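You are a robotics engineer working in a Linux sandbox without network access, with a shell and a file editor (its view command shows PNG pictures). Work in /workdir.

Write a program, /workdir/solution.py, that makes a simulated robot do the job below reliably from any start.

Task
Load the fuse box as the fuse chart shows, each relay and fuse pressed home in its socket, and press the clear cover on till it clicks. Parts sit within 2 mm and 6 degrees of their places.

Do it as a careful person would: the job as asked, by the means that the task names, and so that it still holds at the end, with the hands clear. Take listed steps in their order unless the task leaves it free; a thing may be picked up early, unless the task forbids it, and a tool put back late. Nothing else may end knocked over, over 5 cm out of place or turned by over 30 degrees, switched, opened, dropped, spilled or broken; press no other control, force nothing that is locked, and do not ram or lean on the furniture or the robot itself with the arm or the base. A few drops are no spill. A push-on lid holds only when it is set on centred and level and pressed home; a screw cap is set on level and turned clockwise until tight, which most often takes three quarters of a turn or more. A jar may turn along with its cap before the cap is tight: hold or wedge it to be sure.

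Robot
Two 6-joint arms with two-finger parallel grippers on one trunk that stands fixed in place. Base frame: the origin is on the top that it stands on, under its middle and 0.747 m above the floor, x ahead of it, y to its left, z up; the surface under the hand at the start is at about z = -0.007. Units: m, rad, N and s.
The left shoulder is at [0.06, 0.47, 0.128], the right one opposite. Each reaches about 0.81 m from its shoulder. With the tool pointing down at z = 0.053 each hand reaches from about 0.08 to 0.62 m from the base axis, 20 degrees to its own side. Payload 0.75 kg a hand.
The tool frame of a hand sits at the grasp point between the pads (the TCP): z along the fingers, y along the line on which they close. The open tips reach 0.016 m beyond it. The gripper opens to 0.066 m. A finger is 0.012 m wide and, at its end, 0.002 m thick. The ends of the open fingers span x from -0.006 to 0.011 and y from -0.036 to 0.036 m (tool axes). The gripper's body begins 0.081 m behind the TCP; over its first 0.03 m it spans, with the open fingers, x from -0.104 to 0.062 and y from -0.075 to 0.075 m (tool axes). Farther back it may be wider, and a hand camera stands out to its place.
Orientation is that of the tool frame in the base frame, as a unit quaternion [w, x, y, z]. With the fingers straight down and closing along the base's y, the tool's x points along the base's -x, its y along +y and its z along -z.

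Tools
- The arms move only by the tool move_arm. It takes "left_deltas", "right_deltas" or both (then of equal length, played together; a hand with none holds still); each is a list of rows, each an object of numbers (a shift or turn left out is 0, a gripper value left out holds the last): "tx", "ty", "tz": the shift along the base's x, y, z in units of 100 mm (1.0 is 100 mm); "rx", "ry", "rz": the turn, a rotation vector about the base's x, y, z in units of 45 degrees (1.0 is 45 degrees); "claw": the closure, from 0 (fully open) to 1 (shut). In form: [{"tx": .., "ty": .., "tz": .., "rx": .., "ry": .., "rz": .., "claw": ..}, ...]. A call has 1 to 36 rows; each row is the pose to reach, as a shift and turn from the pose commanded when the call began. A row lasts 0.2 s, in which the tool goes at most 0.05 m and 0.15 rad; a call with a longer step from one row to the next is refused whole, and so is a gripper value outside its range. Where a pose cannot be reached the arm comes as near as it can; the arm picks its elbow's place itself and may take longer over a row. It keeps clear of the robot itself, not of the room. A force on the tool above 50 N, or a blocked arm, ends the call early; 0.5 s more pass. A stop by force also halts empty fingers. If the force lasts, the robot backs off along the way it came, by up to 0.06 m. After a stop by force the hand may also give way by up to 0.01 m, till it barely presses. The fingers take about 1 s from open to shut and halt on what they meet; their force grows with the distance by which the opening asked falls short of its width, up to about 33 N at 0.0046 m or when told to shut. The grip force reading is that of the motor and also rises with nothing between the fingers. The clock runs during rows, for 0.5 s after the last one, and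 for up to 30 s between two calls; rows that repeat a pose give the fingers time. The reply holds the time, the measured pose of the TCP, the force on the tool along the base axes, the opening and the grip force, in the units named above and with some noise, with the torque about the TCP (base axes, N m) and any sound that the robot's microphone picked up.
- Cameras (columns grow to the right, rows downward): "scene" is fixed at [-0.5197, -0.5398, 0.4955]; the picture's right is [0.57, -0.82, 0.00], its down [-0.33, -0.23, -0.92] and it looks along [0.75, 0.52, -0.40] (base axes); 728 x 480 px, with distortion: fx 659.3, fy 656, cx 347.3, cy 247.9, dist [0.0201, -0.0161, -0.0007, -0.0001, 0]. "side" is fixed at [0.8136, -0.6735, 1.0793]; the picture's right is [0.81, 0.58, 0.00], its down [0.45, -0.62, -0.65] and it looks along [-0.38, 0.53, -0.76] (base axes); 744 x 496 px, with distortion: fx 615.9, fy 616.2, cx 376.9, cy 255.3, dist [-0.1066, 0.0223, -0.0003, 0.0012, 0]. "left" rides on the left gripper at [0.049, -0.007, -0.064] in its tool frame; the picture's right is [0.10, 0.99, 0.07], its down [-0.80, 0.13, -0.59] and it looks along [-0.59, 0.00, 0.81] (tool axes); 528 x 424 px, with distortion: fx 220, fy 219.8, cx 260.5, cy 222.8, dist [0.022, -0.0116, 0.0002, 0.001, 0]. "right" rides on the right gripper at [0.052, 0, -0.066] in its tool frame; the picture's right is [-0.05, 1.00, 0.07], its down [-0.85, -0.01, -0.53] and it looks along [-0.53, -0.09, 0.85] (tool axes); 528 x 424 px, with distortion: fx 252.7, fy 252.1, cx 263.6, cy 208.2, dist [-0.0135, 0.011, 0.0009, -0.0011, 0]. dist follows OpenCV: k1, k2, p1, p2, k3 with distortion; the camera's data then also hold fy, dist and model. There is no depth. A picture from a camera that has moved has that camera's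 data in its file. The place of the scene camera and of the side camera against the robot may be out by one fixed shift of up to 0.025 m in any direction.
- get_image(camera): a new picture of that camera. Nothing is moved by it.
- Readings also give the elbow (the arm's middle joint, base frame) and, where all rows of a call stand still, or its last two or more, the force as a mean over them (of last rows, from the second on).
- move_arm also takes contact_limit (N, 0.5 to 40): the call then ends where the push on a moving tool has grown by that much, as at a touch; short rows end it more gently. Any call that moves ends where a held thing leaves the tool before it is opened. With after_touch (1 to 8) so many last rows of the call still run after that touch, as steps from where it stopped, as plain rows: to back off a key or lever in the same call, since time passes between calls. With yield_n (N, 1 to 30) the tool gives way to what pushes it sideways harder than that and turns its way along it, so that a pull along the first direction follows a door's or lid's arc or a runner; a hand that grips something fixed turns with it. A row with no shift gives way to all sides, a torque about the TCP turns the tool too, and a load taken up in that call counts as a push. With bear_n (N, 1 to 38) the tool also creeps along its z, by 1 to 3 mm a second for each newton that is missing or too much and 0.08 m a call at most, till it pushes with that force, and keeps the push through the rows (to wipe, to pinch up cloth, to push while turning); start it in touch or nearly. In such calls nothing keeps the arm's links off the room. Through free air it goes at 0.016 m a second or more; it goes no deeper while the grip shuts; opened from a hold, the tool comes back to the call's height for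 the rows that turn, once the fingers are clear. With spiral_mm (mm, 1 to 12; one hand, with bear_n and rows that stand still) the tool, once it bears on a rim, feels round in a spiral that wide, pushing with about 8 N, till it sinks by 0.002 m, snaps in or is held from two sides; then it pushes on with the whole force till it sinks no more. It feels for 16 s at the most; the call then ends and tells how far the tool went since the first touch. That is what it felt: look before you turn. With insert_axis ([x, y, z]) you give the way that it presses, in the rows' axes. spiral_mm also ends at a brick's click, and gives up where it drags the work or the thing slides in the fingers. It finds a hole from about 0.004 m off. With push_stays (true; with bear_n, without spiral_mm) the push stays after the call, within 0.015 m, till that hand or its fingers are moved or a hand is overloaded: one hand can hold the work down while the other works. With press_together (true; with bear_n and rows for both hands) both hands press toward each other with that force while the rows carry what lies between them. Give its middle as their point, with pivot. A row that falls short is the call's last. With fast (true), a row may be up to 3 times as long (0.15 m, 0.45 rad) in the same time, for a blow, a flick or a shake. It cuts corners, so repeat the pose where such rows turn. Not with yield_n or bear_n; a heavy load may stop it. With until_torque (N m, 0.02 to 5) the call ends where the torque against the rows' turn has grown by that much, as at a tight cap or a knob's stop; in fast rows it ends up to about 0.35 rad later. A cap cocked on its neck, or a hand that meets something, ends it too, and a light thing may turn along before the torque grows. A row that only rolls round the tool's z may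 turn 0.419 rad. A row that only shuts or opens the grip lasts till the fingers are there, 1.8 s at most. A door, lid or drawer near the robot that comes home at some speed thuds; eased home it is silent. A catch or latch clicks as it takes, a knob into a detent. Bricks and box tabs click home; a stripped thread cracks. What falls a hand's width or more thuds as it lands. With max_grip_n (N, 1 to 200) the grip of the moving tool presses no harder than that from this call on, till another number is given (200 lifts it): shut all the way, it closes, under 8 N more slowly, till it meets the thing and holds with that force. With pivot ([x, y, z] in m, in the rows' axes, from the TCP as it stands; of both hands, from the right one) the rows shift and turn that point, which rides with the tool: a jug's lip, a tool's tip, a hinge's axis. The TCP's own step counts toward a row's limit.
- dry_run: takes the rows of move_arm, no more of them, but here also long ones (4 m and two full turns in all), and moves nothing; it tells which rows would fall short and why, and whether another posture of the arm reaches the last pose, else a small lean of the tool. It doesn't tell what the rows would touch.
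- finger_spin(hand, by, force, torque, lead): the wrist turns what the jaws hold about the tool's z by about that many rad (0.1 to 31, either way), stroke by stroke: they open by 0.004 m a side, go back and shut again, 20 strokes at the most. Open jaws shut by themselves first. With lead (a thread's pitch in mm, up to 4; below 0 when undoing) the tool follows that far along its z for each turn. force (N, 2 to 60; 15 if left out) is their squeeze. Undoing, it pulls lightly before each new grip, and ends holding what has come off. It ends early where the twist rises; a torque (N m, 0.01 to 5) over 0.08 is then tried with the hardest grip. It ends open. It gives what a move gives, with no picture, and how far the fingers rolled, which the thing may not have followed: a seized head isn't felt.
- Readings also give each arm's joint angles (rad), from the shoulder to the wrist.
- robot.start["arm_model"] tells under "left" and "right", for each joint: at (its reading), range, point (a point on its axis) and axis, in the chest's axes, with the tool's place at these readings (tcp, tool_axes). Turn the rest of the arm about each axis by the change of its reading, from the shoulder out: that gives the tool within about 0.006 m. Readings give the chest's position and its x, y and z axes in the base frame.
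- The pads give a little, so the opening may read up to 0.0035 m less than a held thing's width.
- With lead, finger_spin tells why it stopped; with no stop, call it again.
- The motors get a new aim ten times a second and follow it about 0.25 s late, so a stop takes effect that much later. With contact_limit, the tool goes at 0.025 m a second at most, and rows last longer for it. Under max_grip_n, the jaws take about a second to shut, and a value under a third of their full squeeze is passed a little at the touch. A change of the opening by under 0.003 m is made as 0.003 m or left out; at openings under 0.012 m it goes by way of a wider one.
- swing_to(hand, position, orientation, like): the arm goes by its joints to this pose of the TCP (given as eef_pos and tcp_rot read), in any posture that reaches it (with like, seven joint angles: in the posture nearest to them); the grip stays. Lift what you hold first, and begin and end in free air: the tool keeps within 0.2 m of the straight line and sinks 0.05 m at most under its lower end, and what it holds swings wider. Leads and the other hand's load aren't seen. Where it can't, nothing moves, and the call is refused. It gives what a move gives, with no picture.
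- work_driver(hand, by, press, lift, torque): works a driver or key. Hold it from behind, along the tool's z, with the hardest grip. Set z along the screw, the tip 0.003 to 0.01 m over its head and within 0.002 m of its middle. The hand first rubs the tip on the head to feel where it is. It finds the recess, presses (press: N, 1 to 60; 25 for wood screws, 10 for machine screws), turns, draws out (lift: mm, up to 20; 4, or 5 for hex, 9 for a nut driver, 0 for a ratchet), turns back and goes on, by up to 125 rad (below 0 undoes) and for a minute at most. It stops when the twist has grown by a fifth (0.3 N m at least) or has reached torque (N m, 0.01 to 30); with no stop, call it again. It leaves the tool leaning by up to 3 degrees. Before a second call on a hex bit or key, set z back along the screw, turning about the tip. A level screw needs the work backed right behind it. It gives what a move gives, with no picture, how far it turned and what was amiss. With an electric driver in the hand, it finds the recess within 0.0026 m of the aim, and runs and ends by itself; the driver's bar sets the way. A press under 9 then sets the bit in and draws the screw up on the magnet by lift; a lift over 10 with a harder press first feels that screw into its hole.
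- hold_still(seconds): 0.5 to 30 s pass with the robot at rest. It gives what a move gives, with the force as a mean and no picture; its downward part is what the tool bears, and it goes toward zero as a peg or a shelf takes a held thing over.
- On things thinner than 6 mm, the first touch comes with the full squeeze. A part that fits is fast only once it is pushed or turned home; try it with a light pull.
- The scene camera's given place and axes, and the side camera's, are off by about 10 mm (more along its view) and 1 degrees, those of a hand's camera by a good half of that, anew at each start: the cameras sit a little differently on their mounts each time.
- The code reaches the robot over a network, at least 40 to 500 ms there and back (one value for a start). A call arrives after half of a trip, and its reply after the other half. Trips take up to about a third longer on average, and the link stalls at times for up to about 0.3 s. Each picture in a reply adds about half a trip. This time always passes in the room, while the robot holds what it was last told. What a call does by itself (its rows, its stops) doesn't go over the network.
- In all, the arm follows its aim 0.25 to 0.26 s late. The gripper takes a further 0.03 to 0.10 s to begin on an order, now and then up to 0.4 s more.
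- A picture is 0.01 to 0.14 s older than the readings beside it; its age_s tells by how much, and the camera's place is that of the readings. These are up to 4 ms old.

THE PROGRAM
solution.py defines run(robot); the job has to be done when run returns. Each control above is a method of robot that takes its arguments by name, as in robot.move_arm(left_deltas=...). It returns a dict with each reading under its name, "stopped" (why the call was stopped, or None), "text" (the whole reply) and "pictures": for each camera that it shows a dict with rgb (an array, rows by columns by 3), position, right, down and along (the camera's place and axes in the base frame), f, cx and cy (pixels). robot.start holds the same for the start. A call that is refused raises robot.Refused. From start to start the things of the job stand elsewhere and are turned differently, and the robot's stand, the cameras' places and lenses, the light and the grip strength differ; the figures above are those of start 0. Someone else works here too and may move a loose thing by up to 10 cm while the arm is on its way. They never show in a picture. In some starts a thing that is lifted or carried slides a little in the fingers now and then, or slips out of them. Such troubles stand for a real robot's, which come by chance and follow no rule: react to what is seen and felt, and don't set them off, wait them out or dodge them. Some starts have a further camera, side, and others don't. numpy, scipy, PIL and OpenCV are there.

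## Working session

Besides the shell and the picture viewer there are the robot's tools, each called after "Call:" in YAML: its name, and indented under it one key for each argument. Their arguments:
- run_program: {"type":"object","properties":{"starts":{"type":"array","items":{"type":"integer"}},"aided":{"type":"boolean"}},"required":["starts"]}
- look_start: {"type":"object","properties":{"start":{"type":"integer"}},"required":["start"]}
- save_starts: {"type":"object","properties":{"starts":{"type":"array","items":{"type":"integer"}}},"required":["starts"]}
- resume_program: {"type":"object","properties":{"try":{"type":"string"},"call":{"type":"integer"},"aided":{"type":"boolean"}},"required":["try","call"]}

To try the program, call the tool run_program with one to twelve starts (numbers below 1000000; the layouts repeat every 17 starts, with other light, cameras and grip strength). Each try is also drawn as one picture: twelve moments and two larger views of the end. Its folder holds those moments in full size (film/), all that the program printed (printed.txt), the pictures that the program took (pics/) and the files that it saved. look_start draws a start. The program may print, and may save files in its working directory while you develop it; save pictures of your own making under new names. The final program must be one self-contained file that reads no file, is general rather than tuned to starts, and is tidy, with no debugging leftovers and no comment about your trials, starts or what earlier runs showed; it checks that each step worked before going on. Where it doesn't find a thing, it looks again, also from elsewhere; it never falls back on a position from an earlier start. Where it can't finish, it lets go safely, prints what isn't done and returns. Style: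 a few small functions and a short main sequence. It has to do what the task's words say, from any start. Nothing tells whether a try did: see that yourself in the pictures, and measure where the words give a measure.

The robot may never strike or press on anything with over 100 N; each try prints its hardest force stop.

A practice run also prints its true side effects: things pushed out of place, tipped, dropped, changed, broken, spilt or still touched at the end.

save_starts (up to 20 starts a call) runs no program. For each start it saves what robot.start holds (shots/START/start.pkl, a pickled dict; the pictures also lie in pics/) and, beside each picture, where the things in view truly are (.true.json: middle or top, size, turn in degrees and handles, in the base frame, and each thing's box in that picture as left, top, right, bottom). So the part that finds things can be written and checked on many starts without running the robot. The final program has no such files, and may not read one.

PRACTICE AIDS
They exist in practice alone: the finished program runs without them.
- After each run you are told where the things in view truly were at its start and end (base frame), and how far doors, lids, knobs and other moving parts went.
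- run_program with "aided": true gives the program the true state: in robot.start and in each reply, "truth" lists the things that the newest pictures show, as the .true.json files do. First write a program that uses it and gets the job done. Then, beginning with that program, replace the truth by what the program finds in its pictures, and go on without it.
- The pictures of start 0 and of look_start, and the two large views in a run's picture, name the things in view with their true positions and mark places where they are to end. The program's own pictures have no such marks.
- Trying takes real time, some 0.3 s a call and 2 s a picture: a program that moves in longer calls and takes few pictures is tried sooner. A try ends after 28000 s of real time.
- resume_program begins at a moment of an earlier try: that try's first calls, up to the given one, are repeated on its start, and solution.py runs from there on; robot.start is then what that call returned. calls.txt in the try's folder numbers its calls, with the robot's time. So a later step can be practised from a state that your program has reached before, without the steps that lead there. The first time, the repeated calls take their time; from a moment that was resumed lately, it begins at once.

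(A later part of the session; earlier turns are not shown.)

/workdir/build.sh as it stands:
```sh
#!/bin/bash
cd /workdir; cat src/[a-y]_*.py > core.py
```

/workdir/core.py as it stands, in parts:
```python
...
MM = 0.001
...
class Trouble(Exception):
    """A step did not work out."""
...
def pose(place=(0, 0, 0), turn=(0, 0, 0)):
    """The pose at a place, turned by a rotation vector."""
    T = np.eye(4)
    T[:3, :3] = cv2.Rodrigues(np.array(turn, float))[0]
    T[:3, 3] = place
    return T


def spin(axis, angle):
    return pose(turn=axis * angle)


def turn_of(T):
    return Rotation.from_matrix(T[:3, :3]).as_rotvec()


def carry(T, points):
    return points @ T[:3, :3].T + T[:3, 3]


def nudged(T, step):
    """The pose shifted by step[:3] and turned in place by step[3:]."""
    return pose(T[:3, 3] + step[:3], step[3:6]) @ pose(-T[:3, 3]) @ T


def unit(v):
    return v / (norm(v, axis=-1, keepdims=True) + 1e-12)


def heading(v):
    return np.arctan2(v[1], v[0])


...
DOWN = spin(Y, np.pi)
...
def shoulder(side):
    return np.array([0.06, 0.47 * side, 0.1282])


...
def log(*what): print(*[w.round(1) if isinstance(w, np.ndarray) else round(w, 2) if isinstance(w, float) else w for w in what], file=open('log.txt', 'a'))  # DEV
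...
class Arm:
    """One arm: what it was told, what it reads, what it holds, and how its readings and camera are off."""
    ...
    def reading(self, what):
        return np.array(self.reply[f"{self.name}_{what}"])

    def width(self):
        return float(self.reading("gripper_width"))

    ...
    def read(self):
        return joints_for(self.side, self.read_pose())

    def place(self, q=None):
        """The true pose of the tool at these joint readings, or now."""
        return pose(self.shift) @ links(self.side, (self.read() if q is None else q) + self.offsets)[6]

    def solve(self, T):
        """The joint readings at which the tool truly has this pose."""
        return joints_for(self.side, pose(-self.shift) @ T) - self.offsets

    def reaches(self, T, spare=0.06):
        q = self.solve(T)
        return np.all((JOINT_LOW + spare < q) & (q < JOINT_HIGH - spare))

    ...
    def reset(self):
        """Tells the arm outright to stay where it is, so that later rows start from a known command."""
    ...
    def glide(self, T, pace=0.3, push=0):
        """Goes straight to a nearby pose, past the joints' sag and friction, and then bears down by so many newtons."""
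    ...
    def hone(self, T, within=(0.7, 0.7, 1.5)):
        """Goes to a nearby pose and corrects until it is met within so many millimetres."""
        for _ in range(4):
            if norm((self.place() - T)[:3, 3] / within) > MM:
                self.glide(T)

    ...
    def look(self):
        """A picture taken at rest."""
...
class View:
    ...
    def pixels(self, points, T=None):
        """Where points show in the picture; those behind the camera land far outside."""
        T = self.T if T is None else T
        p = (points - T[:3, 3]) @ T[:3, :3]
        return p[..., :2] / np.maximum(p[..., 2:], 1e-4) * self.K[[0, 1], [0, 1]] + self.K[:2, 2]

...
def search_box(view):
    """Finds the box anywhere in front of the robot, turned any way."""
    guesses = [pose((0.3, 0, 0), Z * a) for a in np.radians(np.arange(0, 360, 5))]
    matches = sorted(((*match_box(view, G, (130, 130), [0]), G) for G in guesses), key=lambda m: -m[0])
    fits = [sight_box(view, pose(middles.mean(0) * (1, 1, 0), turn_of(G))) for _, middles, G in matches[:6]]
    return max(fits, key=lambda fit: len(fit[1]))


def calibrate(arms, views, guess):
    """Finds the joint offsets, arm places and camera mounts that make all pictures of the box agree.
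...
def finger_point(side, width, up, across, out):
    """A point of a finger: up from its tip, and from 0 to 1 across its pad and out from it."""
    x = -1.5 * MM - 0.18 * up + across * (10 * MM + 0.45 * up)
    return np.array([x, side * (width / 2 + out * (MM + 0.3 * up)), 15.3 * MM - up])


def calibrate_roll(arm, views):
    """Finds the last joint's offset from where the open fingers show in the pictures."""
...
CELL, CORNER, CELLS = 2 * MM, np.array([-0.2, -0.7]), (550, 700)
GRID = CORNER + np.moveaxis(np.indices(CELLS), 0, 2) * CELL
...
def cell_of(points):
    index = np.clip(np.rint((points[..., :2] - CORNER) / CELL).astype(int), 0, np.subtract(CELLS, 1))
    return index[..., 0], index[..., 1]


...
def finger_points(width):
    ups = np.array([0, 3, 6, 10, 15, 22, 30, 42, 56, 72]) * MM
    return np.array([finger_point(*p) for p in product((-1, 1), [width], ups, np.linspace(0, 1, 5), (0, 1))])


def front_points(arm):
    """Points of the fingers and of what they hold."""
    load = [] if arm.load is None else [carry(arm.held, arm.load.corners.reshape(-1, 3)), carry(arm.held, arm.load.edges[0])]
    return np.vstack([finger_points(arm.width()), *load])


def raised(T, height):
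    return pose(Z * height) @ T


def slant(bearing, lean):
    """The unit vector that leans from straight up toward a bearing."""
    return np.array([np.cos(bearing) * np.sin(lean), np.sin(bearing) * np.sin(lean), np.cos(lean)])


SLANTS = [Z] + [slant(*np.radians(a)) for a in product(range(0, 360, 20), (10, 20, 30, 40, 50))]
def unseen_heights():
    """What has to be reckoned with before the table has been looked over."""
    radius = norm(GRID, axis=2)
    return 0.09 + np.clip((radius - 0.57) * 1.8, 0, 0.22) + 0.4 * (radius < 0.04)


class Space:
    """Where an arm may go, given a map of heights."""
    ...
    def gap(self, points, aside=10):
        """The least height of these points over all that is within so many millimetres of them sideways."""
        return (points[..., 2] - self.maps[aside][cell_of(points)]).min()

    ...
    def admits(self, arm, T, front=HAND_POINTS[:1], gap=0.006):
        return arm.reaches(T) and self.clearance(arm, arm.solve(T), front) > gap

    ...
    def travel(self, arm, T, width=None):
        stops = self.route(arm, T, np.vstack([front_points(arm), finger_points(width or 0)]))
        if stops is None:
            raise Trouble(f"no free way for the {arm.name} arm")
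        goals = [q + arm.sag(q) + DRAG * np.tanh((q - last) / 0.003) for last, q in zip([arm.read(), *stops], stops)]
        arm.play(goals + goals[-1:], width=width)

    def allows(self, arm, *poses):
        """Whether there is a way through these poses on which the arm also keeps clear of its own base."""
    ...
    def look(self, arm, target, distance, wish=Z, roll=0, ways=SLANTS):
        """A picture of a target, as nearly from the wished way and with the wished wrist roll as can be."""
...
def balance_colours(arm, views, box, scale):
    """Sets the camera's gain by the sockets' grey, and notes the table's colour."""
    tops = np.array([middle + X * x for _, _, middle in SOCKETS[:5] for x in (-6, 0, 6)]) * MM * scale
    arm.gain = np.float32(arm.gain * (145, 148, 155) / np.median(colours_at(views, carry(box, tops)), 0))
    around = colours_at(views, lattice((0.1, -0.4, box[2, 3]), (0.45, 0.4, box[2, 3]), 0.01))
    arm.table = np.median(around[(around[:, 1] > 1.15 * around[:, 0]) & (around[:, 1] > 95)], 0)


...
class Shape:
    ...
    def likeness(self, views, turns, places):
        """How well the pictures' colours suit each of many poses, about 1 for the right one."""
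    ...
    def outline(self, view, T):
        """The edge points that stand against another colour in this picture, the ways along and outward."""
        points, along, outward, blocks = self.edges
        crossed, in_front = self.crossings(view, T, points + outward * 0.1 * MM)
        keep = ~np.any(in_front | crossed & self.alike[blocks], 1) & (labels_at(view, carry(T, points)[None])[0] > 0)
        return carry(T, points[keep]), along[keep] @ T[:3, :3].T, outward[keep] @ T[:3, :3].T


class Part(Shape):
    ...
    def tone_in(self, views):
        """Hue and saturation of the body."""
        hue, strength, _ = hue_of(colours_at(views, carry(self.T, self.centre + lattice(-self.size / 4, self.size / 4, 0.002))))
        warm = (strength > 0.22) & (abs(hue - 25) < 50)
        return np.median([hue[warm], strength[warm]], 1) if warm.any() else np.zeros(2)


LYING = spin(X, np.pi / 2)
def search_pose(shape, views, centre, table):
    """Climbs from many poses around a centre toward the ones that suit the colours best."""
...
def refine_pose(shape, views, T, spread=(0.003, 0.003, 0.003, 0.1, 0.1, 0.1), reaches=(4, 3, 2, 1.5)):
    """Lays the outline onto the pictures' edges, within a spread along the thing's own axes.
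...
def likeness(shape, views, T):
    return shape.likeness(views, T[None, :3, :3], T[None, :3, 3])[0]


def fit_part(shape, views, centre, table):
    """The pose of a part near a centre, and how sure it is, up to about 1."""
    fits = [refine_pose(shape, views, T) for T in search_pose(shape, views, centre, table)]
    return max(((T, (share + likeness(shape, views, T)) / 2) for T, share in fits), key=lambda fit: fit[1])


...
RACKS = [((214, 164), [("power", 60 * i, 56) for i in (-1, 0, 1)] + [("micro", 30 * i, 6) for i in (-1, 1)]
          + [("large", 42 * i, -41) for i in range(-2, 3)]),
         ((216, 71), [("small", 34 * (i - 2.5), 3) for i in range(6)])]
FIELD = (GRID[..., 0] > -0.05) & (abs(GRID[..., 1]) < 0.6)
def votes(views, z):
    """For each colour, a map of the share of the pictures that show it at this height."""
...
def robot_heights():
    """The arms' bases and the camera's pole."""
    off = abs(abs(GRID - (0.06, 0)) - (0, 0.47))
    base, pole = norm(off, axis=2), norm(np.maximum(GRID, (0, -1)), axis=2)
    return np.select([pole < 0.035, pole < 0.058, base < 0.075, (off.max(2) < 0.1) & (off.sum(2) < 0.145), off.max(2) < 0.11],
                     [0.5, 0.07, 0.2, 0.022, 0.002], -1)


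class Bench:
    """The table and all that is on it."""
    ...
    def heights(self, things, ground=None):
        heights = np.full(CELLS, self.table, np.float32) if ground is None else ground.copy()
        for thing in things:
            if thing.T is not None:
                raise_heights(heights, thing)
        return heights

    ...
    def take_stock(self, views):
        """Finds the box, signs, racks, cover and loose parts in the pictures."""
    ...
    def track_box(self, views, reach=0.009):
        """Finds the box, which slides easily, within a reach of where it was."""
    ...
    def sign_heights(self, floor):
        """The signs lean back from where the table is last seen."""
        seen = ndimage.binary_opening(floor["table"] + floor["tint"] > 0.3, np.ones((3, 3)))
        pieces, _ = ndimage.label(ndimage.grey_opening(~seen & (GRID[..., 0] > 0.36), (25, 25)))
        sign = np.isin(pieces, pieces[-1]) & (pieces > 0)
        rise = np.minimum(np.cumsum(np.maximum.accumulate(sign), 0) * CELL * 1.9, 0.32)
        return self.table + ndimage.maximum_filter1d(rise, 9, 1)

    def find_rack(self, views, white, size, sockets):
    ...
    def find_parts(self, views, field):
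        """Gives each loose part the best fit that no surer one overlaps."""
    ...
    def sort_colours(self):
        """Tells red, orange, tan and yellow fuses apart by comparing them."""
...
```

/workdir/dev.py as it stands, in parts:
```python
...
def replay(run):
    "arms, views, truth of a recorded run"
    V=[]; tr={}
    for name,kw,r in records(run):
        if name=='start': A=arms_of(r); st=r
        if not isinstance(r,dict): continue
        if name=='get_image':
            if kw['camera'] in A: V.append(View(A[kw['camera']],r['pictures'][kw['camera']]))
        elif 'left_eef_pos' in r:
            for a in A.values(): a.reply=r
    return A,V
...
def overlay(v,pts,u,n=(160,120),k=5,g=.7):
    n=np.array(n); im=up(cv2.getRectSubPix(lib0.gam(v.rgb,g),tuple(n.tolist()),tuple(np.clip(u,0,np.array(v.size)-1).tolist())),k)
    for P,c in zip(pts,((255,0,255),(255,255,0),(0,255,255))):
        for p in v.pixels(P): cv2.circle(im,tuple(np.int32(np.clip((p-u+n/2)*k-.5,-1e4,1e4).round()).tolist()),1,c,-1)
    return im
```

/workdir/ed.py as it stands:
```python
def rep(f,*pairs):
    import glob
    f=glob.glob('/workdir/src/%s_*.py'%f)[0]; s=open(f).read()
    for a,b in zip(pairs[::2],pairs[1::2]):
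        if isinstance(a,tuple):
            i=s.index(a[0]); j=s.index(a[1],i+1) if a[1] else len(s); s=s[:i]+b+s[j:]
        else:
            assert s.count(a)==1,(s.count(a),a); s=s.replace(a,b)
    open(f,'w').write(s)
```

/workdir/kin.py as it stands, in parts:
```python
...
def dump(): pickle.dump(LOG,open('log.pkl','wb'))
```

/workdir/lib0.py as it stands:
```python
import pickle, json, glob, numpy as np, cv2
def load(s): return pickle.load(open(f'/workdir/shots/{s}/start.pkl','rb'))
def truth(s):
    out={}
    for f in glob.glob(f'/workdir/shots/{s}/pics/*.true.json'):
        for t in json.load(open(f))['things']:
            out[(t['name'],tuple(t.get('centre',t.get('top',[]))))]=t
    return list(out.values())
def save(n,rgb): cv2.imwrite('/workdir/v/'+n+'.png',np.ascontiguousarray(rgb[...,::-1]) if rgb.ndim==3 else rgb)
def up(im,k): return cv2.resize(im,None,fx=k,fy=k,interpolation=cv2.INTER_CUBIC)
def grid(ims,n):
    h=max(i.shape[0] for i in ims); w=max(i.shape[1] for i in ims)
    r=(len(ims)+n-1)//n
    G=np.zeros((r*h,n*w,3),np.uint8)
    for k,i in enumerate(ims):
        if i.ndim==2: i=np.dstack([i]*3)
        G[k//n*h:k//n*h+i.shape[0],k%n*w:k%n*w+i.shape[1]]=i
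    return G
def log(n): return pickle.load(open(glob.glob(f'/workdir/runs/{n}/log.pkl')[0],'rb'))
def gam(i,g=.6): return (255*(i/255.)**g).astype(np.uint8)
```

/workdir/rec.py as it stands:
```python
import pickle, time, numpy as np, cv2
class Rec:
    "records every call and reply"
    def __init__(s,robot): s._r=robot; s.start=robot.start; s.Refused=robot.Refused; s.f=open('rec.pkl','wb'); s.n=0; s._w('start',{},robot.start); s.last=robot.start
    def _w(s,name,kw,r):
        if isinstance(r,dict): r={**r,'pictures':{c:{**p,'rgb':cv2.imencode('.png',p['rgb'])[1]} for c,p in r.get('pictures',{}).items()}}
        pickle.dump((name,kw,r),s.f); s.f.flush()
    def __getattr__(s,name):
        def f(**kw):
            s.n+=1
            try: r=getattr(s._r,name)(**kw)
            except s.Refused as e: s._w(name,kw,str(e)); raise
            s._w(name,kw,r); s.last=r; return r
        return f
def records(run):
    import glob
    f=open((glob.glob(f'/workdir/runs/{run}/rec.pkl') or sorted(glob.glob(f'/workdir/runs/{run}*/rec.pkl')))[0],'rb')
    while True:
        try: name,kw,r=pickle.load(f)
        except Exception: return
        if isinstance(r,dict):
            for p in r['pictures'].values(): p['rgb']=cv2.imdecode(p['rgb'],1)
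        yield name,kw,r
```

View /workdir/v/p.png

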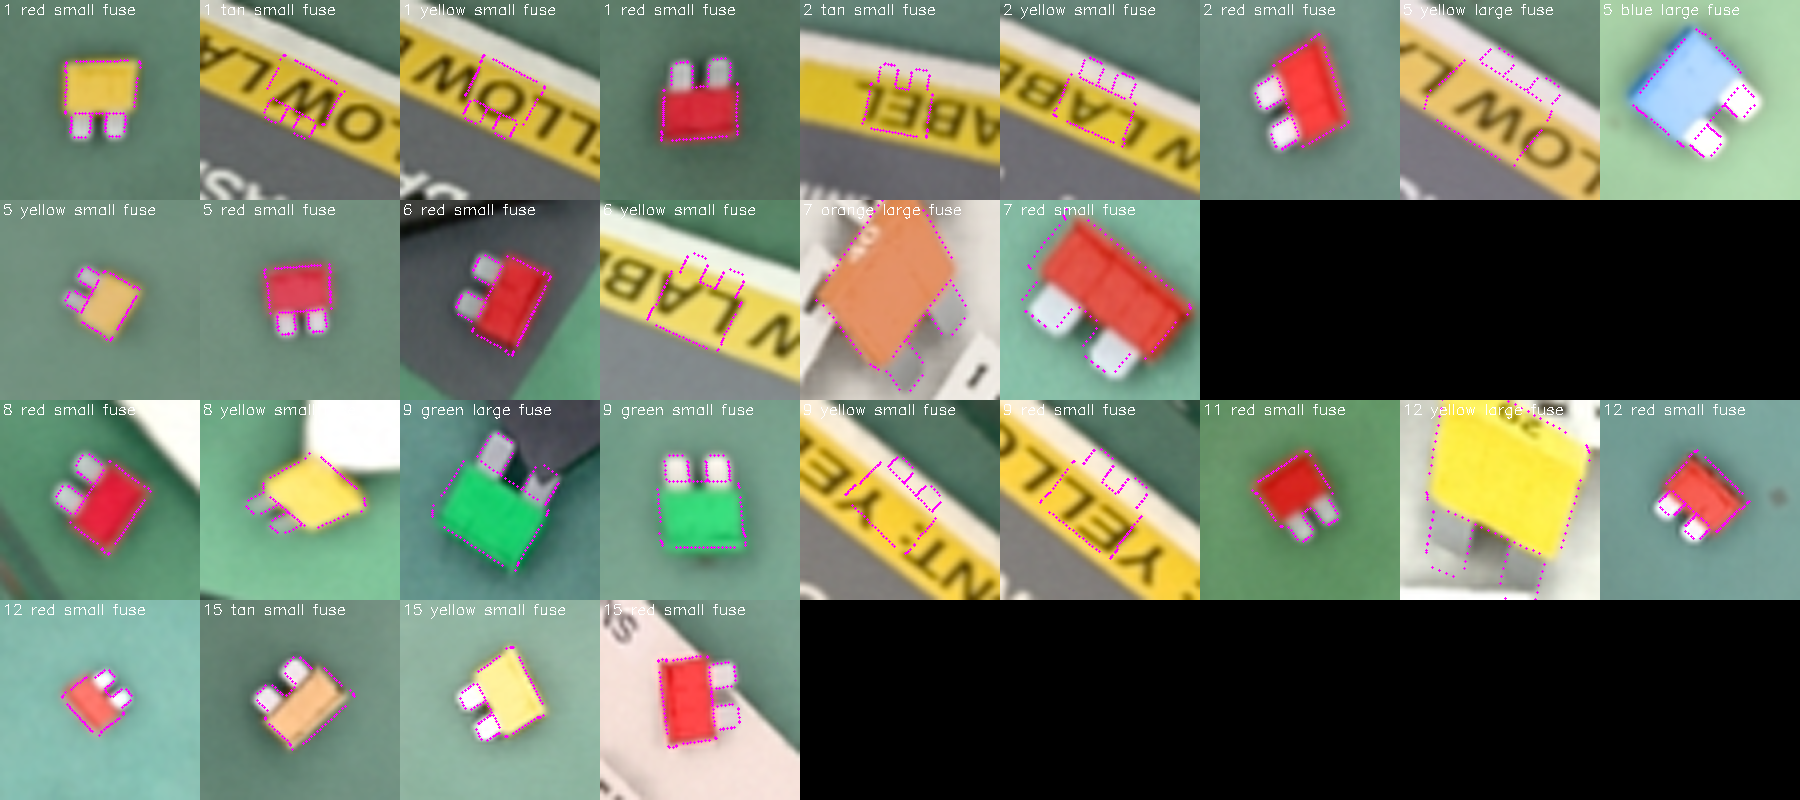

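```bash
cd /workdir && python - <<'EOF'
from ed import rep
rep('e',('def fit_part(',None),'''def fit_part(part, views, centre, ground, *guesses):
    """The pose of a part that rests on a map of heights near a centre, and how sure it is, up to about 1."""
    fits = []
    for T in (*guesses, *search_pose(part, views, centre, ground.min())):
        T, share = refine_pose(part, views, T)
        points = carry(T, part.edges[0])
        afloat = np.clip((points[:, 2] - ground[cell_of(points)]).min() - 0.003, 0, 0.01)
        fits.append((T, (share + likeness(part, views, T)) / 2 - 30 * afloat))
    return max(fits, key=lambda fit: fit[1])


''')
rep('f',('''        self.fixed = np.maximum(robot_heights''','''    def track_box'''),'''        signs, racks, white = self.sign_heights(floor), [], votes(views, self.table + 0.01)
        field = FIELD & (robot_heights() < 0.04) & (signs < self.table + 0.002)
        white = np.where(field & ~boxed, white["white"] + white["grey"] - 2 * white["table"], -1)
        for size, sockets in RACKS:
            racks.append(self.find_rack(views, white, size, sockets))
            white[self.heights(racks) > self.table + MM] = -1
        self.fixed = self.heights(racks, np.maximum(robot_heights(), signs))
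        self.ground = np.where(field, self.heights([self.box], self.fixed), self.table)
        self.find_parts(views, field)

''','fit_part(like, near, spot, self.table)','fit_part(like, near, spot, self.ground)',
'self.fixed, self.bare = box, None, None, None','self.fixed, self.ground, self.bare = box, None, None, None, None')
EOF
cat > src/g_plan.py <<'EOF'
# ---------------------------------------------------------------- choosing grips

TIP = finger_point(1, 0, 0, 0.5, 0)
STEEPEST = np.radians(56)
Grip = namedtuple("Grip", "T width cost axis")  # the tool's pose in the part's frame, and the part's axis it closes along


@lru_cache
def grips_on(part):
    """All the ways to pinch a part; shallow, off-centre and lengthwise ones cost more."""
    grips = []
    for axis, angle, flip in product(range(3), np.radians(np.arange(0, 360, 5)), (1, -1)):
        closing, u, v = np.roll(np.eye(3), -axis, 0)
        inward = np.cos(angle) * u + np.sin(angle) * v
        R = np.column_stack([np.cross(flip * closing, inward), flip * closing, inward])
        room = part.size * (0.45, 0.43, 0.34) - abs(R[:, 0]) * 5 * MM
        deepest = np.sign(inward) * np.minimum(abs(inward) * 7 * MM, np.where(abs(inward) > 0.4, room, 1))
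        depth = 1 / max(abs(inward) / part.size)
        for back, aside in product((0, 0.22, 0.42), (0, -0.3, 0.3)):
            T = np.eye(4)
            T[:3, :3] = R
            T[:3, 3] = (part.centre + deepest - back * depth * inward + aside * R[:, 0] / max(abs(R[:, 0]) / part.size)
                        - R @ TIP - closing * Z * part.blade / 2)
            cost = 6 * back + 5 * abs(aside) + (0, 1.5, 5)[axis] + SIDE_COST * R[2, 0]
            grips.append(Grip(T, part.size[axis] + closing[2] * part.blade, cost, axis))
    return grips


def seat_for(bench, space, arm, part, held):
    """The way round in which a part held like this can be stuck into its socket, or None."""
    fingers = finger_points(part.size[0] + 0.003)
    for turn in (np.eye(4), spin(Z, np.pi)):
        T = bench.box.T @ part.socket @ turn @ pose(Z * part.blade * 0.45) @ inv(held)
        if (abs(held[1, 0]) > 0.95 and -T[2, 2] > np.cos(STEEPEST) and space.admits(arm, T, gap=0.003)
                and space.gap(carry(T, fingers), 0) > MM and space.above(arm, raised(T, part.blade), fingers) is not None):
            return turn
    return None


def snugness(space, T, width):
    """What the fingers' nearness to other things costs, and the best opening to come down with."""
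    options = []
    for spare, cost in ((0.011, 0), (0.007, 0.8), (0.004, 2.5)):
        points = carry(T, finger_points(width + spare))
        hits = np.clip([-space.gap(points, aside) / MM - 1.5 for aside in (0, 2, 4)], 0, None)
        options.append((cost + np.minimum(hits, 2) @ (2, 1, 0.5) + hits[0], width + spare))
    return min(options)


def choose_grip(bench, part, favoured=None):
    """The arm, grip and opening to take a part with; best are those that can go straight to the socket."""
    space, options = bench.space(part), []
    for grip in grips_on(part):
        T = part.T @ grip.T
        arms = [arm for arm in bench.arms if -T[2, 2] > np.cos(STEEPEST) and space.admits(arm, T)]
        if arms:
            cost, opening = snugness(space, T, grip.width)
            cost += grip.cost + T[2, 2] + 3 * abs(T[2, 1])
            for arm in arms:
                direct = grip.cost < 1.4 and seat_for(bench, space, arm, part, inv(grip.T)) is not None
                far = norm(T[:3, 3] - shoulder(arm.side))
                options.append((cost + 3 * (not direct) + 2 * far - (arm is favoured), arm, grip, opening))
    for cost, arm, grip, opening in sorted(options, key=lambda option: option[0]):
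        above = space.above(arm, part.T @ grip.T, finger_points(opening))
        if above is not None and space.allows(arm, above, part.T @ grip.T):
            log('  grip', arm.name, 'axis', grip.axis, 'cost', cost, grip.cost, 'lean', np.degrees(np.arccos(-(part.T @ grip.T)[2, 2])), 'B' if grip.T[2, 0] > 0 else 'A', opening * 1e3 - grip.width * 1e3)  # DEV
            return arm, grip, opening
    raise Trouble(f"the {part.name} cannot be gripped where it lies")


def laid_flat(bench, arm, T):
    """The tool pose that sets the held part on the table as nearly in a pose as the hand can."""
    tool = T @ inv(arm.held)
    excess = max(np.arccos(np.clip(-tool[2, 2], -1, 1)) - np.radians(52 if abs(tool[2, 1]) < 0.3 else 40), 0)
    tool = nudged(tool, np.r_[0, 0, 0, unit(np.cross(tool[:3, 2], -Z)) * excess])
    return raised(tool, bench.table + MM - carry(tool, front_points(arm))[:, 2].min()), excess


def choose_rest(bench, arm):
    """Where to set the held part down so that an arm can take it from there straight to its socket."""
    part, space = arm.load, bench.space(arm.load)
    takers = [(other, grip) for grip in grips_on(part) for other in bench.arms
              if grip.cost < 1 and grip.T[1, 2] < -0.55 and seat_for(bench, space, other, part, inv(grip.T)) is not None]
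    free = ndimage.distance_transform_edt(bench.bare & FIELD & (space.maps[0] < bench.table + MM))[::15, ::15] * CELL
    spots = np.insert(GRID[::15, ::15][free > 0.03], 2, bench.table + part.size[1] / 2, 1)
    costs = norm(spots - arm.place()[:3, 3], axis=1) + norm(spots - bench.box.T[:3, 3], axis=1) / 2
    costs -= 15 * np.minimum(free[free > 0.03], 0.05)
    for spot in spots[np.argsort(costs)]:
        options = []
        for yaw, flip in product(np.radians(np.arange(0, 360, 20)), (0, np.pi)):
            T = pose(spot, Z * yaw) @ LYING
            tool, excess = laid_flat(bench, arm, T @ spin(Z, flip))
            if excess < 1.2 and space.admits(arm, tool) and space.above(arm, tool, front_points(arm)) is not None:
                able = [other is not arm for other, grip in takers
                        if all(space.admits(other, T @ spin(Y, a) @ grip.T, gap=0.009) for a in (-0.12, 0.12))
                        and other.reaches(raised(T @ grip.T, 0.05), 0.12)]
                if able:
                    options.append((3 * excess + min(able) + 0.2 * abs(arm.solve(tool) - arm.read()).max(), tool))
        for _, tool in sorted(options, key=lambda option: option[0])[:2]:
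            if space.allows(arm, space.above(arm, tool, front_points(arm)), tool):
                return tool
    raise Trouble(f"no place to set the {part.name} down")


SIDE_COST = -0.3  # DEV
EOF
cat > src/h_do.py <<'EOF'
# ---------------------------------------------------------------- looking round

SURVEY = [(0.08, 0.3), (0.11, 0.1), (0.29, 0.07), (0.49, 0.07), (0.49, 0.24), (0.29, 0.23), (0.2, 0.38), (0.32, 0.43), (0.48, 0.4)]
# Bearing and lean of the camera, its distance and the wrist's roll for the pictures that calibrate an arm.
BOX_VIEWS = [(0, 0, 0.2, -140), (180, 35, 0.24, -90), (90, 30, 0.24, -50), (0, 15, 0.22, 0), (180, 45, 0.26, 0),
             (-90, 30, 0.24, 20), (0, 0, 0.2, 70), (180, 30, 0.3, 110), (0, 0, 0.24, 140)]


def park(space, arm):
    T = pose((0.27, 0.47 * arm.side, 0.2)) @ DOWN
    if norm((arm.place() - T)[:3, 3]) > 0.05:
        space.travel(arm, T)


def make_way(space, arms, arm):
    for other in arms:
        if other is not arm:
            park(space, other)


def survey(space, arm, wish=Z):
    return [space.look(arm, np.array([x, y * arm.side, 0]), 0.27, wish) for x, y in SURVEY]


def find_box(space, arm):
    for x, y in ((0.3, 0), (0.22, 0.08), (0.38, -0.08)):
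        T, points = search_box(space.look(arm, np.array([x, y, 0]), 0.33, roll=arm.side))
        if len(points) > 250:
            return pose(T[:3, 3] * (1, 1, 0), Z * heading(T[:, 0]))
    raise Trouble("the fuse box was not found")


def set_up(arms):
    """Calibrates both arms on the box and finds what is on the table."""
    space, views, box = Space(unseen_heights()), {}, None
    for arm in arms:
        arm.reset()
    for arm in arms:
        make_way(space, arms, arm)
        views[arm] = survey(space, arm)
        box = find_box(space, arm) if box is None else box
        for bearing, lean, distance, roll in BOX_VIEWS:
            wish = slant(heading(box[:3, 3] - shoulder(arm.side)) + np.radians(bearing), np.radians(lean))
            views[arm].append(space.look(arm, box[:3, 3] + 0.04 * Z, distance, wish, np.radians(roll)))
    bench = Bench(arms, *calibrate(arms, sum(views.values(), []), box))
    for arm in arms:
        calibrate_roll(arm, views[arm])
        balance_colours(arm, views[arm], bench.box.T, bench.scale)
    bench.take_stock(sum(views.values(), []))
    return bench


def look_again(bench):
    """Looks the table over anew, each time from another side."""
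    bench.rounds += 1
    space, views = Space(np.maximum(bench.fixed, bench.table + 0.09)), []
    for arm in bench.arms:
        make_way(space, bench.arms, arm)
        views += survey(space, arm, slant(2.4 * (bench.rounds - 1), 0.3))
    bench.take_stock(views)


def examine(bench, arm, part):
    """Finds a part's pose from close by, from sides where nothing is in the way."""
    space, centre, views = bench.space(), carry(part.T, part.centre), []
    others = bench.space(part)
    ways = [way for way in SLANTS if others.gap(centre + way * np.arange(6, 120, 3)[:, None] * MM, 4) > 0] or SLANTS
    out = heading(centre - shoulder(arm.side))
    for bearing in (1.6, -1.6, 3.1, 0):
        views.append(space.look(arm, centre, 0.14, slant(out + bearing, 0.45), ways=ways))
        if len(views) > 1:
            T, sure = fit_part(part, views, centre, bench.ground, part.T)
            log('  examine', sure, (T - part.T)[:3, 3] * 1e3, T[2, :3] * 100, 'z', (carry(T, part.centre)[2] - bench.table - part.size[1] / 2) * 1e3)  # DEV
            if not 0.2 < sure < 0.62:
                break
    snap('examine', views, part, T)  # DEV
    if sure < 0.42:
        bench.doubted.append((part.looks, centre))
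        part.T = None
        raise Trouble(f"the {part.name} is not where it was seen")
    part.T = T
    part.tone = part.tone_in(views)
    bench.sort_colours()
    if part.T is not T:
        raise Trouble(f"another fuse was taken for the {part.name}")


# ---------------------------------------------------------------- handling parts

def check_hold(arm, view):
    """Notes how the held part sits in the fingers, where it may have slid."""
    part, tool, fits = arm.load, arm.place(view.q), []
    if arm.width() < 0.002:
        raise Trouble(f"the {part.name} is no longer in the fingers")
    pinched = abs(arm.held[1, :3])
    spread = np.r_[0.002 - 0.0017 * pinched, 0.01 + 0.03 * pinched]
    for slide, turn in product((0, 0.002, 0.004, 0.007, -0.002), (0, -0.15, 0.15)):
        guess = tool @ nudged(arm.held, np.r_[-tool[2, :3] * (slide, 0, slide), Y * turn])
        T, share = refine_pose(part, [view], guess, spread, (5, 3, 1.5))
        fits.append((share + likeness(part, [view], T) - 30 * abs(slide) - abs(turn), inv(tool) @ T))
    sure, held = max(fits, key=lambda fit: fit[0])
    D = inv(arm.held) @ held; log('  hold', sure / 2, D[:3, 3] * 1e3, np.degrees(turn_of(D))); snap('hold', [view], part, tool @ held)  # DEV
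    arm.held = held


def pick(bench, part):
    """Takes a part up and gives the arm that holds it."""
    arm = choose_grip(bench, part)[0]
    make_way(bench.space(), bench.arms, arm)
    examine(bench, arm, part)
    arm, grip, opening = choose_grip(bench, part, arm)
    space, T = bench.space(), part.T @ grip.T
    make_way(space, bench.arms, arm)
    above = bench.space(part).above(arm, T, finger_points(opening))
    space.travel(arm, above, opening)
    up = unit(Z - T[2, 1] * T[:3, 1])
    hover = pose(up * (carry(part.T, part.corners)[..., 2].max() + 0.003 - carry(T, TIP)[2]))
    arm.hone(hover @ T, (1, 1, 3))
    view = arm.look()
    now, share = refine_pose(part, [view], part.T, (0.0005,) * 3 + (0.01,) * 3, (5, 3, 2))
    log('  hover', share, likeness(part, [view], now), (now - part.T)[:3, 3] * 1e3, (arm.place() - hover @ T)[:3, 3] * 1e3); snap('hover', [view], part, now)  # DEV
    if likeness(part, [view], now) < -0.3:
        raise Trouble(f"the {part.name} has moved")
    arm.hone(now @ grip.T, (1.2, 1.2, 0.8))
    log('  down', (arm.place() - now @ grip.T)[:3, 3] * 1e3, arm.reading('contact_force'))  # DEV
    arm.grip(0)
    held = inv(arm.place()) @ now
    arm.held = nudged(held, np.r_[-Y * held[1, 3], np.cross(held[:3, grip.axis], Y * np.sign(held[1, grip.axis]))])
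    log('  width', arm.width() * 1e3, grip.width * 1e3, float(arm.reading('gripper_force')))  # DEV
    if not -0.004 < arm.width() - grip.width < 0.002:
        arm.grip(opening)
        raise Trouble(f"the {part.name} did not sit right in the fingers")
    arm.load, part.T = part, None
    arm.glide(above, 0.4)
    check_hold(arm, arm.look())
    return arm


def let_go(arm, spare):
    arm.load.T, arm.load = arm.place() @ arm.held, None
    arm.grip(arm.width() + spare)


def set_down(bench, arm):
    space, T = bench.space(), choose_rest(bench, arm)
    above = space.above(arm, T, front_points(arm))
    log('  rest', T[:3, 3] * 1e3)  # DEV
    space.travel(arm, above)
    arm.glide(raised(T, -MM))
    let_go(arm, 0.014)
    arm.glide(above, 0.5)


def insert(bench, arm, turn):
    """Sticks the held part into its socket and presses till it snaps or can go no farther."""
    part, space = arm.load, bench.space()

    def tool_at(box, height):
        return raised(box @ part.socket @ turn, height) @ inv(arm.held)

    above = space.above(arm, tool_at(bench.box.T, 1.45 * part.blade), finger_points(part.size[0] + 0.003))
    space.travel(arm, above)
    views = [arm.look()]
    check_hold(arm, views[0])
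    box = bench.track_box(views)
    for aside in np.array([(0, 0, 0), (0, 1, 0), (0, -1, 0), (0, 2, 0), (0, -2, 0)]) * MM:
        arm.glide(tool_at(box @ pose(aside), part.blade + 0.005), 0.4)
        view = arm.look()
        check_hold(arm, view)
        box = bench.track_box([view, *views], 0.0045)
        arm.hone(tool_at(box @ pose(aside), part.blade + 0.003), (0.6, 0.6, 3))
        log('  over', (inv(box @ part.socket) @ arm.place() @ arm.held)[:3, 3] * 1e3 - Z * part.blade * 1e3)  # DEV
        arm.heard, views = "", []
        for push in (0, 10, 20, 30):
            arm.glide(tool_at(box @ pose(aside), 0.3 * part.blade), 0.15, push)
            height = (inv(box @ part.socket) @ arm.place() @ arm.held)[2, 3]
            log('  push', push, (inv(box @ part.socket) @ arm.place() @ arm.held)[:3, 3] * 1e3, part.blade * 1e3, arm.reading('contact_force'), arm.heard)  # DEV
            if "snap" in arm.heard or push and height > part.blade - 0.0015:
                break
        if push:
            arm.glide(arm.place())
        if "snap" in arm.heard:
            let_go(arm, 0.005)
            part.seated = True
            arm.glide(above, 0.4)
            return
    raise Trouble(f"the {part.name} did not go into its socket")


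def load(bench, part):
    for _ in range(6):
        try:
            log(part.name, bench.arms[0].robot.last['time'], 'call', bench.arms[0].robot.n)  # DEV
            if part.T is None:
                look_again(bench)
                continue
            arm = pick(bench, part)
            turn = seat_for(bench, bench.space(), arm, part, arm.held)
            if turn is None:
                set_down(bench, arm)
            else:
                return insert(bench, arm, turn)
        except Trouble as trouble:
            log('  TROUBLE', trouble)  # DEV
            for arm in bench.arms:
                if arm.place()[2, 3] < 0.1:
                    arm.glide(raised(arm.place(), 0.05))
                if arm.load is not None and arm.width() < 0.002:
                    arm.load = None
                if arm.load is not None:
                    set_down(bench, arm)


def snap(*what): pass  # DEV
EOF
./build.sh; cat > ex.py <<'EOF'
"experiment helpers"
import sys; sys.path.insert(0,'/workdir')
from dev import *
from rec import Rec
import os
def attach(robot,f):
    b=pickle.load(open(f,'rb')); r=Rec(robot); r.n=b.calls
    for a in b.arms:
        a.robot=r
        if 'left_eef_pos' in robot.start: a.reply=robot.start
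    return b,r
def keep(b):
    r=b.arms[0].robot; b.calls=r.n
    for a in b.arms: a.robot=None
    b.fixed=np.float32(b.fixed); b.ground=np.float32(b.ground)
    pickle.dump(b,open('s%d.pkl'%r.n,'wb'))
    for a in b.arms: a.robot=r
def snap(tag,views,shape,T):
    os.makedirs('snaps',exist_ok=True)
    for k,v in enumerate(views):
        uv=v.pixels(carry(T,shape.corners.reshape(-1,3))); n=int(np.clip(np.ptp(uv,axis=0).max()*1.7,40,420))
        im=overlay(v,[shape.outline(v,T)[0]],(uv.min(0)+uv.max(0))/2,(n,n),320/n)
        n=getattr(v.arm.robot,'n',0); cv2.putText(im,'%d %s'%(n,tag),(2,16),0,.6,(255,255,0),2); cv2.imwrite('snaps/%04d_%s%d.jpg'%(n,tag,k),im[...,::-1])
core.snap=snap
EOF
cat > solution.py <<'EOF'
import sys; sys.path.insert(0,'/workdir')
from ex import *
def run(robot):
    r=Rec(robot); arms=[Arm(r,h) for h in ('left','right')]
    b=set_up(arms); keep(b)
    for i in (0,1,5,10):
        load(b,b.parts[i]); keep(b); print(i,b.parts[i].seated)
    sp=b.space(); a=arms[1]; make_way(sp,arms,a); c=b.cover.T[:3,3]+Z*.04; out=heading(c-shoulder(-1))
    for az,el in ((0,.1),(1.5,.7),(3.1,.8),(4.7,.7)): sp.look(a,c,.24,slant(out+az,el))
    keep(b)
EOF
df -h /workdir | tail -1; du -sh runs
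```

```text
/dev/vda        252G  2.6G   79G   4% /
678M	runs
```

Call:
run_program:
  starts: [2,8,11]
  aided: true

```text
start 2: the program crashed; ended at 0 s after 0 calls; force stops 0; side effects: none; picture: runs/015_start2/film.png
truly, at the start (base frame, m): fuse box middle [0.304, 0.022, 0.016], turned -86.0 degrees; power relay middle [0.454, 0.32, 0.006], turned 6.0 degrees; micro relay middle [0.313, 0.425, 0.003], turned -100.0 degrees; power relay middle [0.272, 0.321, 0.015], turned 155.0 degrees; micro relay middle [0.403, 0.44, 0.003], turned 27.0 degrees; power relay middle [0.43, 0.098, 0.006], turned -96.0 degrees; large blade fuse middle [0.442, 0.032, 0.0], turned 70.0 degrees; large blade fuse middle [0.238, 0.2, 0.0], turned 68.0 degrees; large blade fuse middle [0.532, 0.304, 0.0], turned 135.0 degrees; large blade fuse middle [0.215, 0.267, 0.0], turned 109.0 degrees; large blade fuse middle [0.525, 0.053, 0.0], turned -121.0 degrees; small blade fuse middle [0.127, -0.29, -0.002], turned 41.0 degrees; small blade fuse middle [0.172, -0.152, -0.002], turned -128.0 degrees; small blade fuse middle [0.47, -0.036, -0.002], turned 152.0 degrees; small blade fuse middle [0.519, 0.107, -0.002], turned -75.0 degrees; small blade fuse middle [0.166, 0.063, -0.002], turned -89.0 degrees
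truly, at the end (base frame, m): fuse box middle [0.304, 0.022, 0.016], turned -86.0 degrees; power relay middle [0.454, 0.32, 0.006], turned 6.0 degrees; micro relay middle [0.313, 0.425, 0.003], turned -100.0 degrees; power relay middle [0.272, 0.321, 0.015], turned 155.0 degrees; micro relay middle [0.403, 0.44, 0.003], turned 27.0 degrees; power relay middle [0.43, 0.098, 0.006], turned -96.0 degrees; large blade fuse middle [0.442, 0.032, 0.0], turned 70.0 degrees; large blade fuse middle [0.238, 0.2, 0.0], turned 68.0 degrees; large blade fuse middle [0.532, 0.304, 0.0], turned 135.0 degrees; large blade fuse middle [0.215, 0.267, 0.0], turned 109.0 degrees; large blade fuse middle [0.525, 0.053, 0.0], turned -121.0 degrees; small blade fuse middle [0.127, -0.29, -0.002], turned 41.0 degrees; small blade fuse middle [0.172, -0.152, -0.002], turned -128.0 degrees; small blade fuse middle [0.47, -0.036, -0.002], turned 152.0 degrees; small blade fuse middle [0.519, 0.107, -0.002], turned -75.0 degrees; small blade fuse middle [0.166, 0.063, -0.002], turned -89.0 degrees
Traceback (most recent call last):
  File "solution.py", line 2, in <module>
    from ex import *
  File "/workdir/ex.py", line 3, in <module>
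    from dev import *
  File "/workdir/dev.py", line 3, in <module>
    from core import *
  File "/workdir/core.py", line 983, in <module>
    Grip = namedtuple("Grip", "T width cost axis")  # the tool's pose in the part's frame, and the part's axis it closes along
           ^^^^^^^^^^
NameError: name 'namedtuple' is not defined

start 8: the program crashed; ended at 0 s after 0 calls; force stops 0; side effects: none; picture: runs/015_start8/film.png
truly, at the start (base frame, m): fuse box middle [0.309, 0.024, 0.02], turned -93.0 degrees; power relay middle [0.458, 0.352, 0.009], turned 20.0 degrees; micro relay middle [0.335, 0.194, 0.016], turned 93.0 degrees; power relay middle [0.482, 0.142, 0.009], turned -82.0 degrees; micro relay middle [0.412, 0.125, 0.005], turned -144.0 degrees; power relay middle [0.479, -0.083, 0.009], turned -167.0 degrees; large blade fuse middle [0.236, 0.212, 0.012], turned 144.0 degrees; large blade fuse middle [0.135, 0.214, 0.002], turned 118.0 degrees; large blade fuse middle [0.465, 0.224, 0.002], turned 176.0 degrees; large blade fuse middle [0.415, 0.472, 0.002], turned 119.0 degrees; large blade fuse middle [0.456, 0.0, 0.002], turned 123.0 degrees; small blade fuse middle [0.164, -0.296, 0.0], turned 21.0 degrees; small blade fuse middle [0.447, -0.147, 0.0], turned 122.0 degrees; small blade fuse middle [0.403, 0.009, 0.0], turned -118.0 degrees; small blade fuse middle [0.429, -0.08, 0.0], turned -47.0 degrees; small blade fuse middle [0.217, -0.125, 0.006], turned 41.0 degrees
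truly, at the end (base frame, m): fuse box middle [0.309, 0.024, 0.02], turned -93.0 degrees; power relay middle [0.458, 0.352, 0.009], turned 20.0 degrees; micro relay middle [0.335, 0.194, 0.016], turned 93.0 degrees; power relay middle [0.482, 0.142, 0.009], turned -82.0 degrees; micro relay middle [0.412, 0.125, 0.005], turned -144.0 degrees; power relay middle [0.479, -0.083, 0.009], turned -167.0 degrees; large blade fuse middle [0.236, 0.212, 0.012], turned 144.0 degrees; large blade fuse middle [0.135, 0.214, 0.002], turned 118.0 degrees; large blade fuse middle [0.465, 0.224, 0.002], turned 176.0 degrees; large blade fuse middle [0.415, 0.472, 0.002], turned 119.0 degrees; large blade fuse middle [0.456, 0.0, 0.002], turned 123.0 degrees; small blade fuse middle [0.164, -0.296, 0.0], turned 21.0 degrees; small blade fuse middle [0.447, -0.147, 0.0], turned 122.0 degrees; small blade fuse middle [0.403, 0.009, 0.0], turned -118.0 degrees; small blade fuse middle [0.429, -0.08, 0.0], turned -47.0 degrees; small blade fuse middle [0.217, -0.125, 0.006], turned 41.0 degrees
Traceback (most recent call last):
  File "solution.py", line 2, in <module>
    from ex import *
  File "/workdir/ex.py", line 3, in <module>
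    from dev import *
  File "/workdir/dev.py", line 3, in <module>
    from core import *
  File "/workdir/core.py", line 983, in <module>
    Grip = namedtuple("Grip", "T width cost axis")  # the tool's pose in the part's frame, and the part's axis it closes along
           ^^^^^^^^^^
NameError: name 'namedtuple' is not defined

start 11: the program crashed; ended at 0 s after 0 calls; force stops 0; side effects: none; picture: runs/015_start11/film.png
truly, at the start (base frame, m): fuse box middle [0.383, -0.031, 0.021], turned 179.0 degrees; power relay middle [0.456, 0.389, 0.01], turned 147.0 degrees; micro relay middle [0.496, 0.197, 0.006], turned -154.0 degrees; power relay middle [0.206, 0.242, 0.01], turned 86.0 degrees; micro relay middle [0.371, 0.09, 0.006], turned -72.0 degrees; power relay middle [0.293, 0.458, 0.01], turned 170.0 degrees; large blade fuse middle [0.434, 0.114, 0.003], turned -150.0 degrees; large blade fuse middle [0.407, 0.19, 0.013], turned 85.0 degrees; large blade fuse middle [0.282, 0.143, 0.003], turned -143.0 degrees; large blade fuse middle [0.504, 0.083, 0.003], turned -94.0 degrees; large blade fuse middle [0.174, 0.1, 0.003], turned -31.0 degrees; small blade fuse middle [0.093, -0.227, 0.001], turned -94.0 degrees; small blade fuse middle [0.521, -0.185, 0.001], turned 101.0 degrees; small blade fuse middle [0.238, -0.28, 0.011], turned 56.0 degrees; small blade fuse middle [0.207, -0.031, 0.001], turned 66.0 degrees; small blade fuse middle [0.285, -0.414, 0.001], turned 31.0 degrees
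truly, at the end (base frame, m): fuse box middle [0.383, -0.031, 0.021], turned 179.0 degrees; power relay middle [0.456, 0.389, 0.01], turned 147.0 degrees; micro relay middle [0.496, 0.197, 0.006], turned -154.0 degrees; power relay middle [0.206, 0.242, 0.01], turned 86.0 degrees; micro relay middle [0.371, 0.09, 0.006], turned -72.0 degrees; power relay middle [0.293, 0.458, 0.01], turned 170.0 degrees; large blade fuse middle [0.434, 0.114, 0.003], turned -150.0 degrees; large blade fuse middle [0.407, 0.19, 0.013], turned 85.0 degrees; large blade fuse middle [0.282, 0.143, 0.003], turned -143.0 degrees; large blade fuse middle [0.504, 0.083, 0.003], turned -94.0 degrees; large blade fuse middle [0.174, 0.1, 0.003], turned -31.0 degrees; small blade fuse middle [0.093, -0.227, 0.001], turned -94.0 degrees; small blade fuse middle [0.521, -0.185, 0.001], turned 101.0 degrees; small blade fuse middle [0.238, -0.28, 0.011], turned 56.0 degrees; small blade fuse middle [0.207, -0.031, 0.001], turned 66.0 degrees; small blade fuse middle [0.285, -0.414, 0.001], turned 31.0 degrees
Traceback (most recent call last):
  File "solution.py", line 2, in <module>
    from ex import *
  File "/workdir/ex.py", line 3, in <module>
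    from dev import *
  File "/workdir/dev.py", line 3, in <module>
    from core import *
  File "/workdir/core.py", line 983, in <module>
    Grip = namedtuple("Grip", "T width cost axis")  # the tool's pose in the part's frame, and the part's axis it closes along
           ^^^^^^^^^^
NameError: name 'namedtuple' is not defined
```

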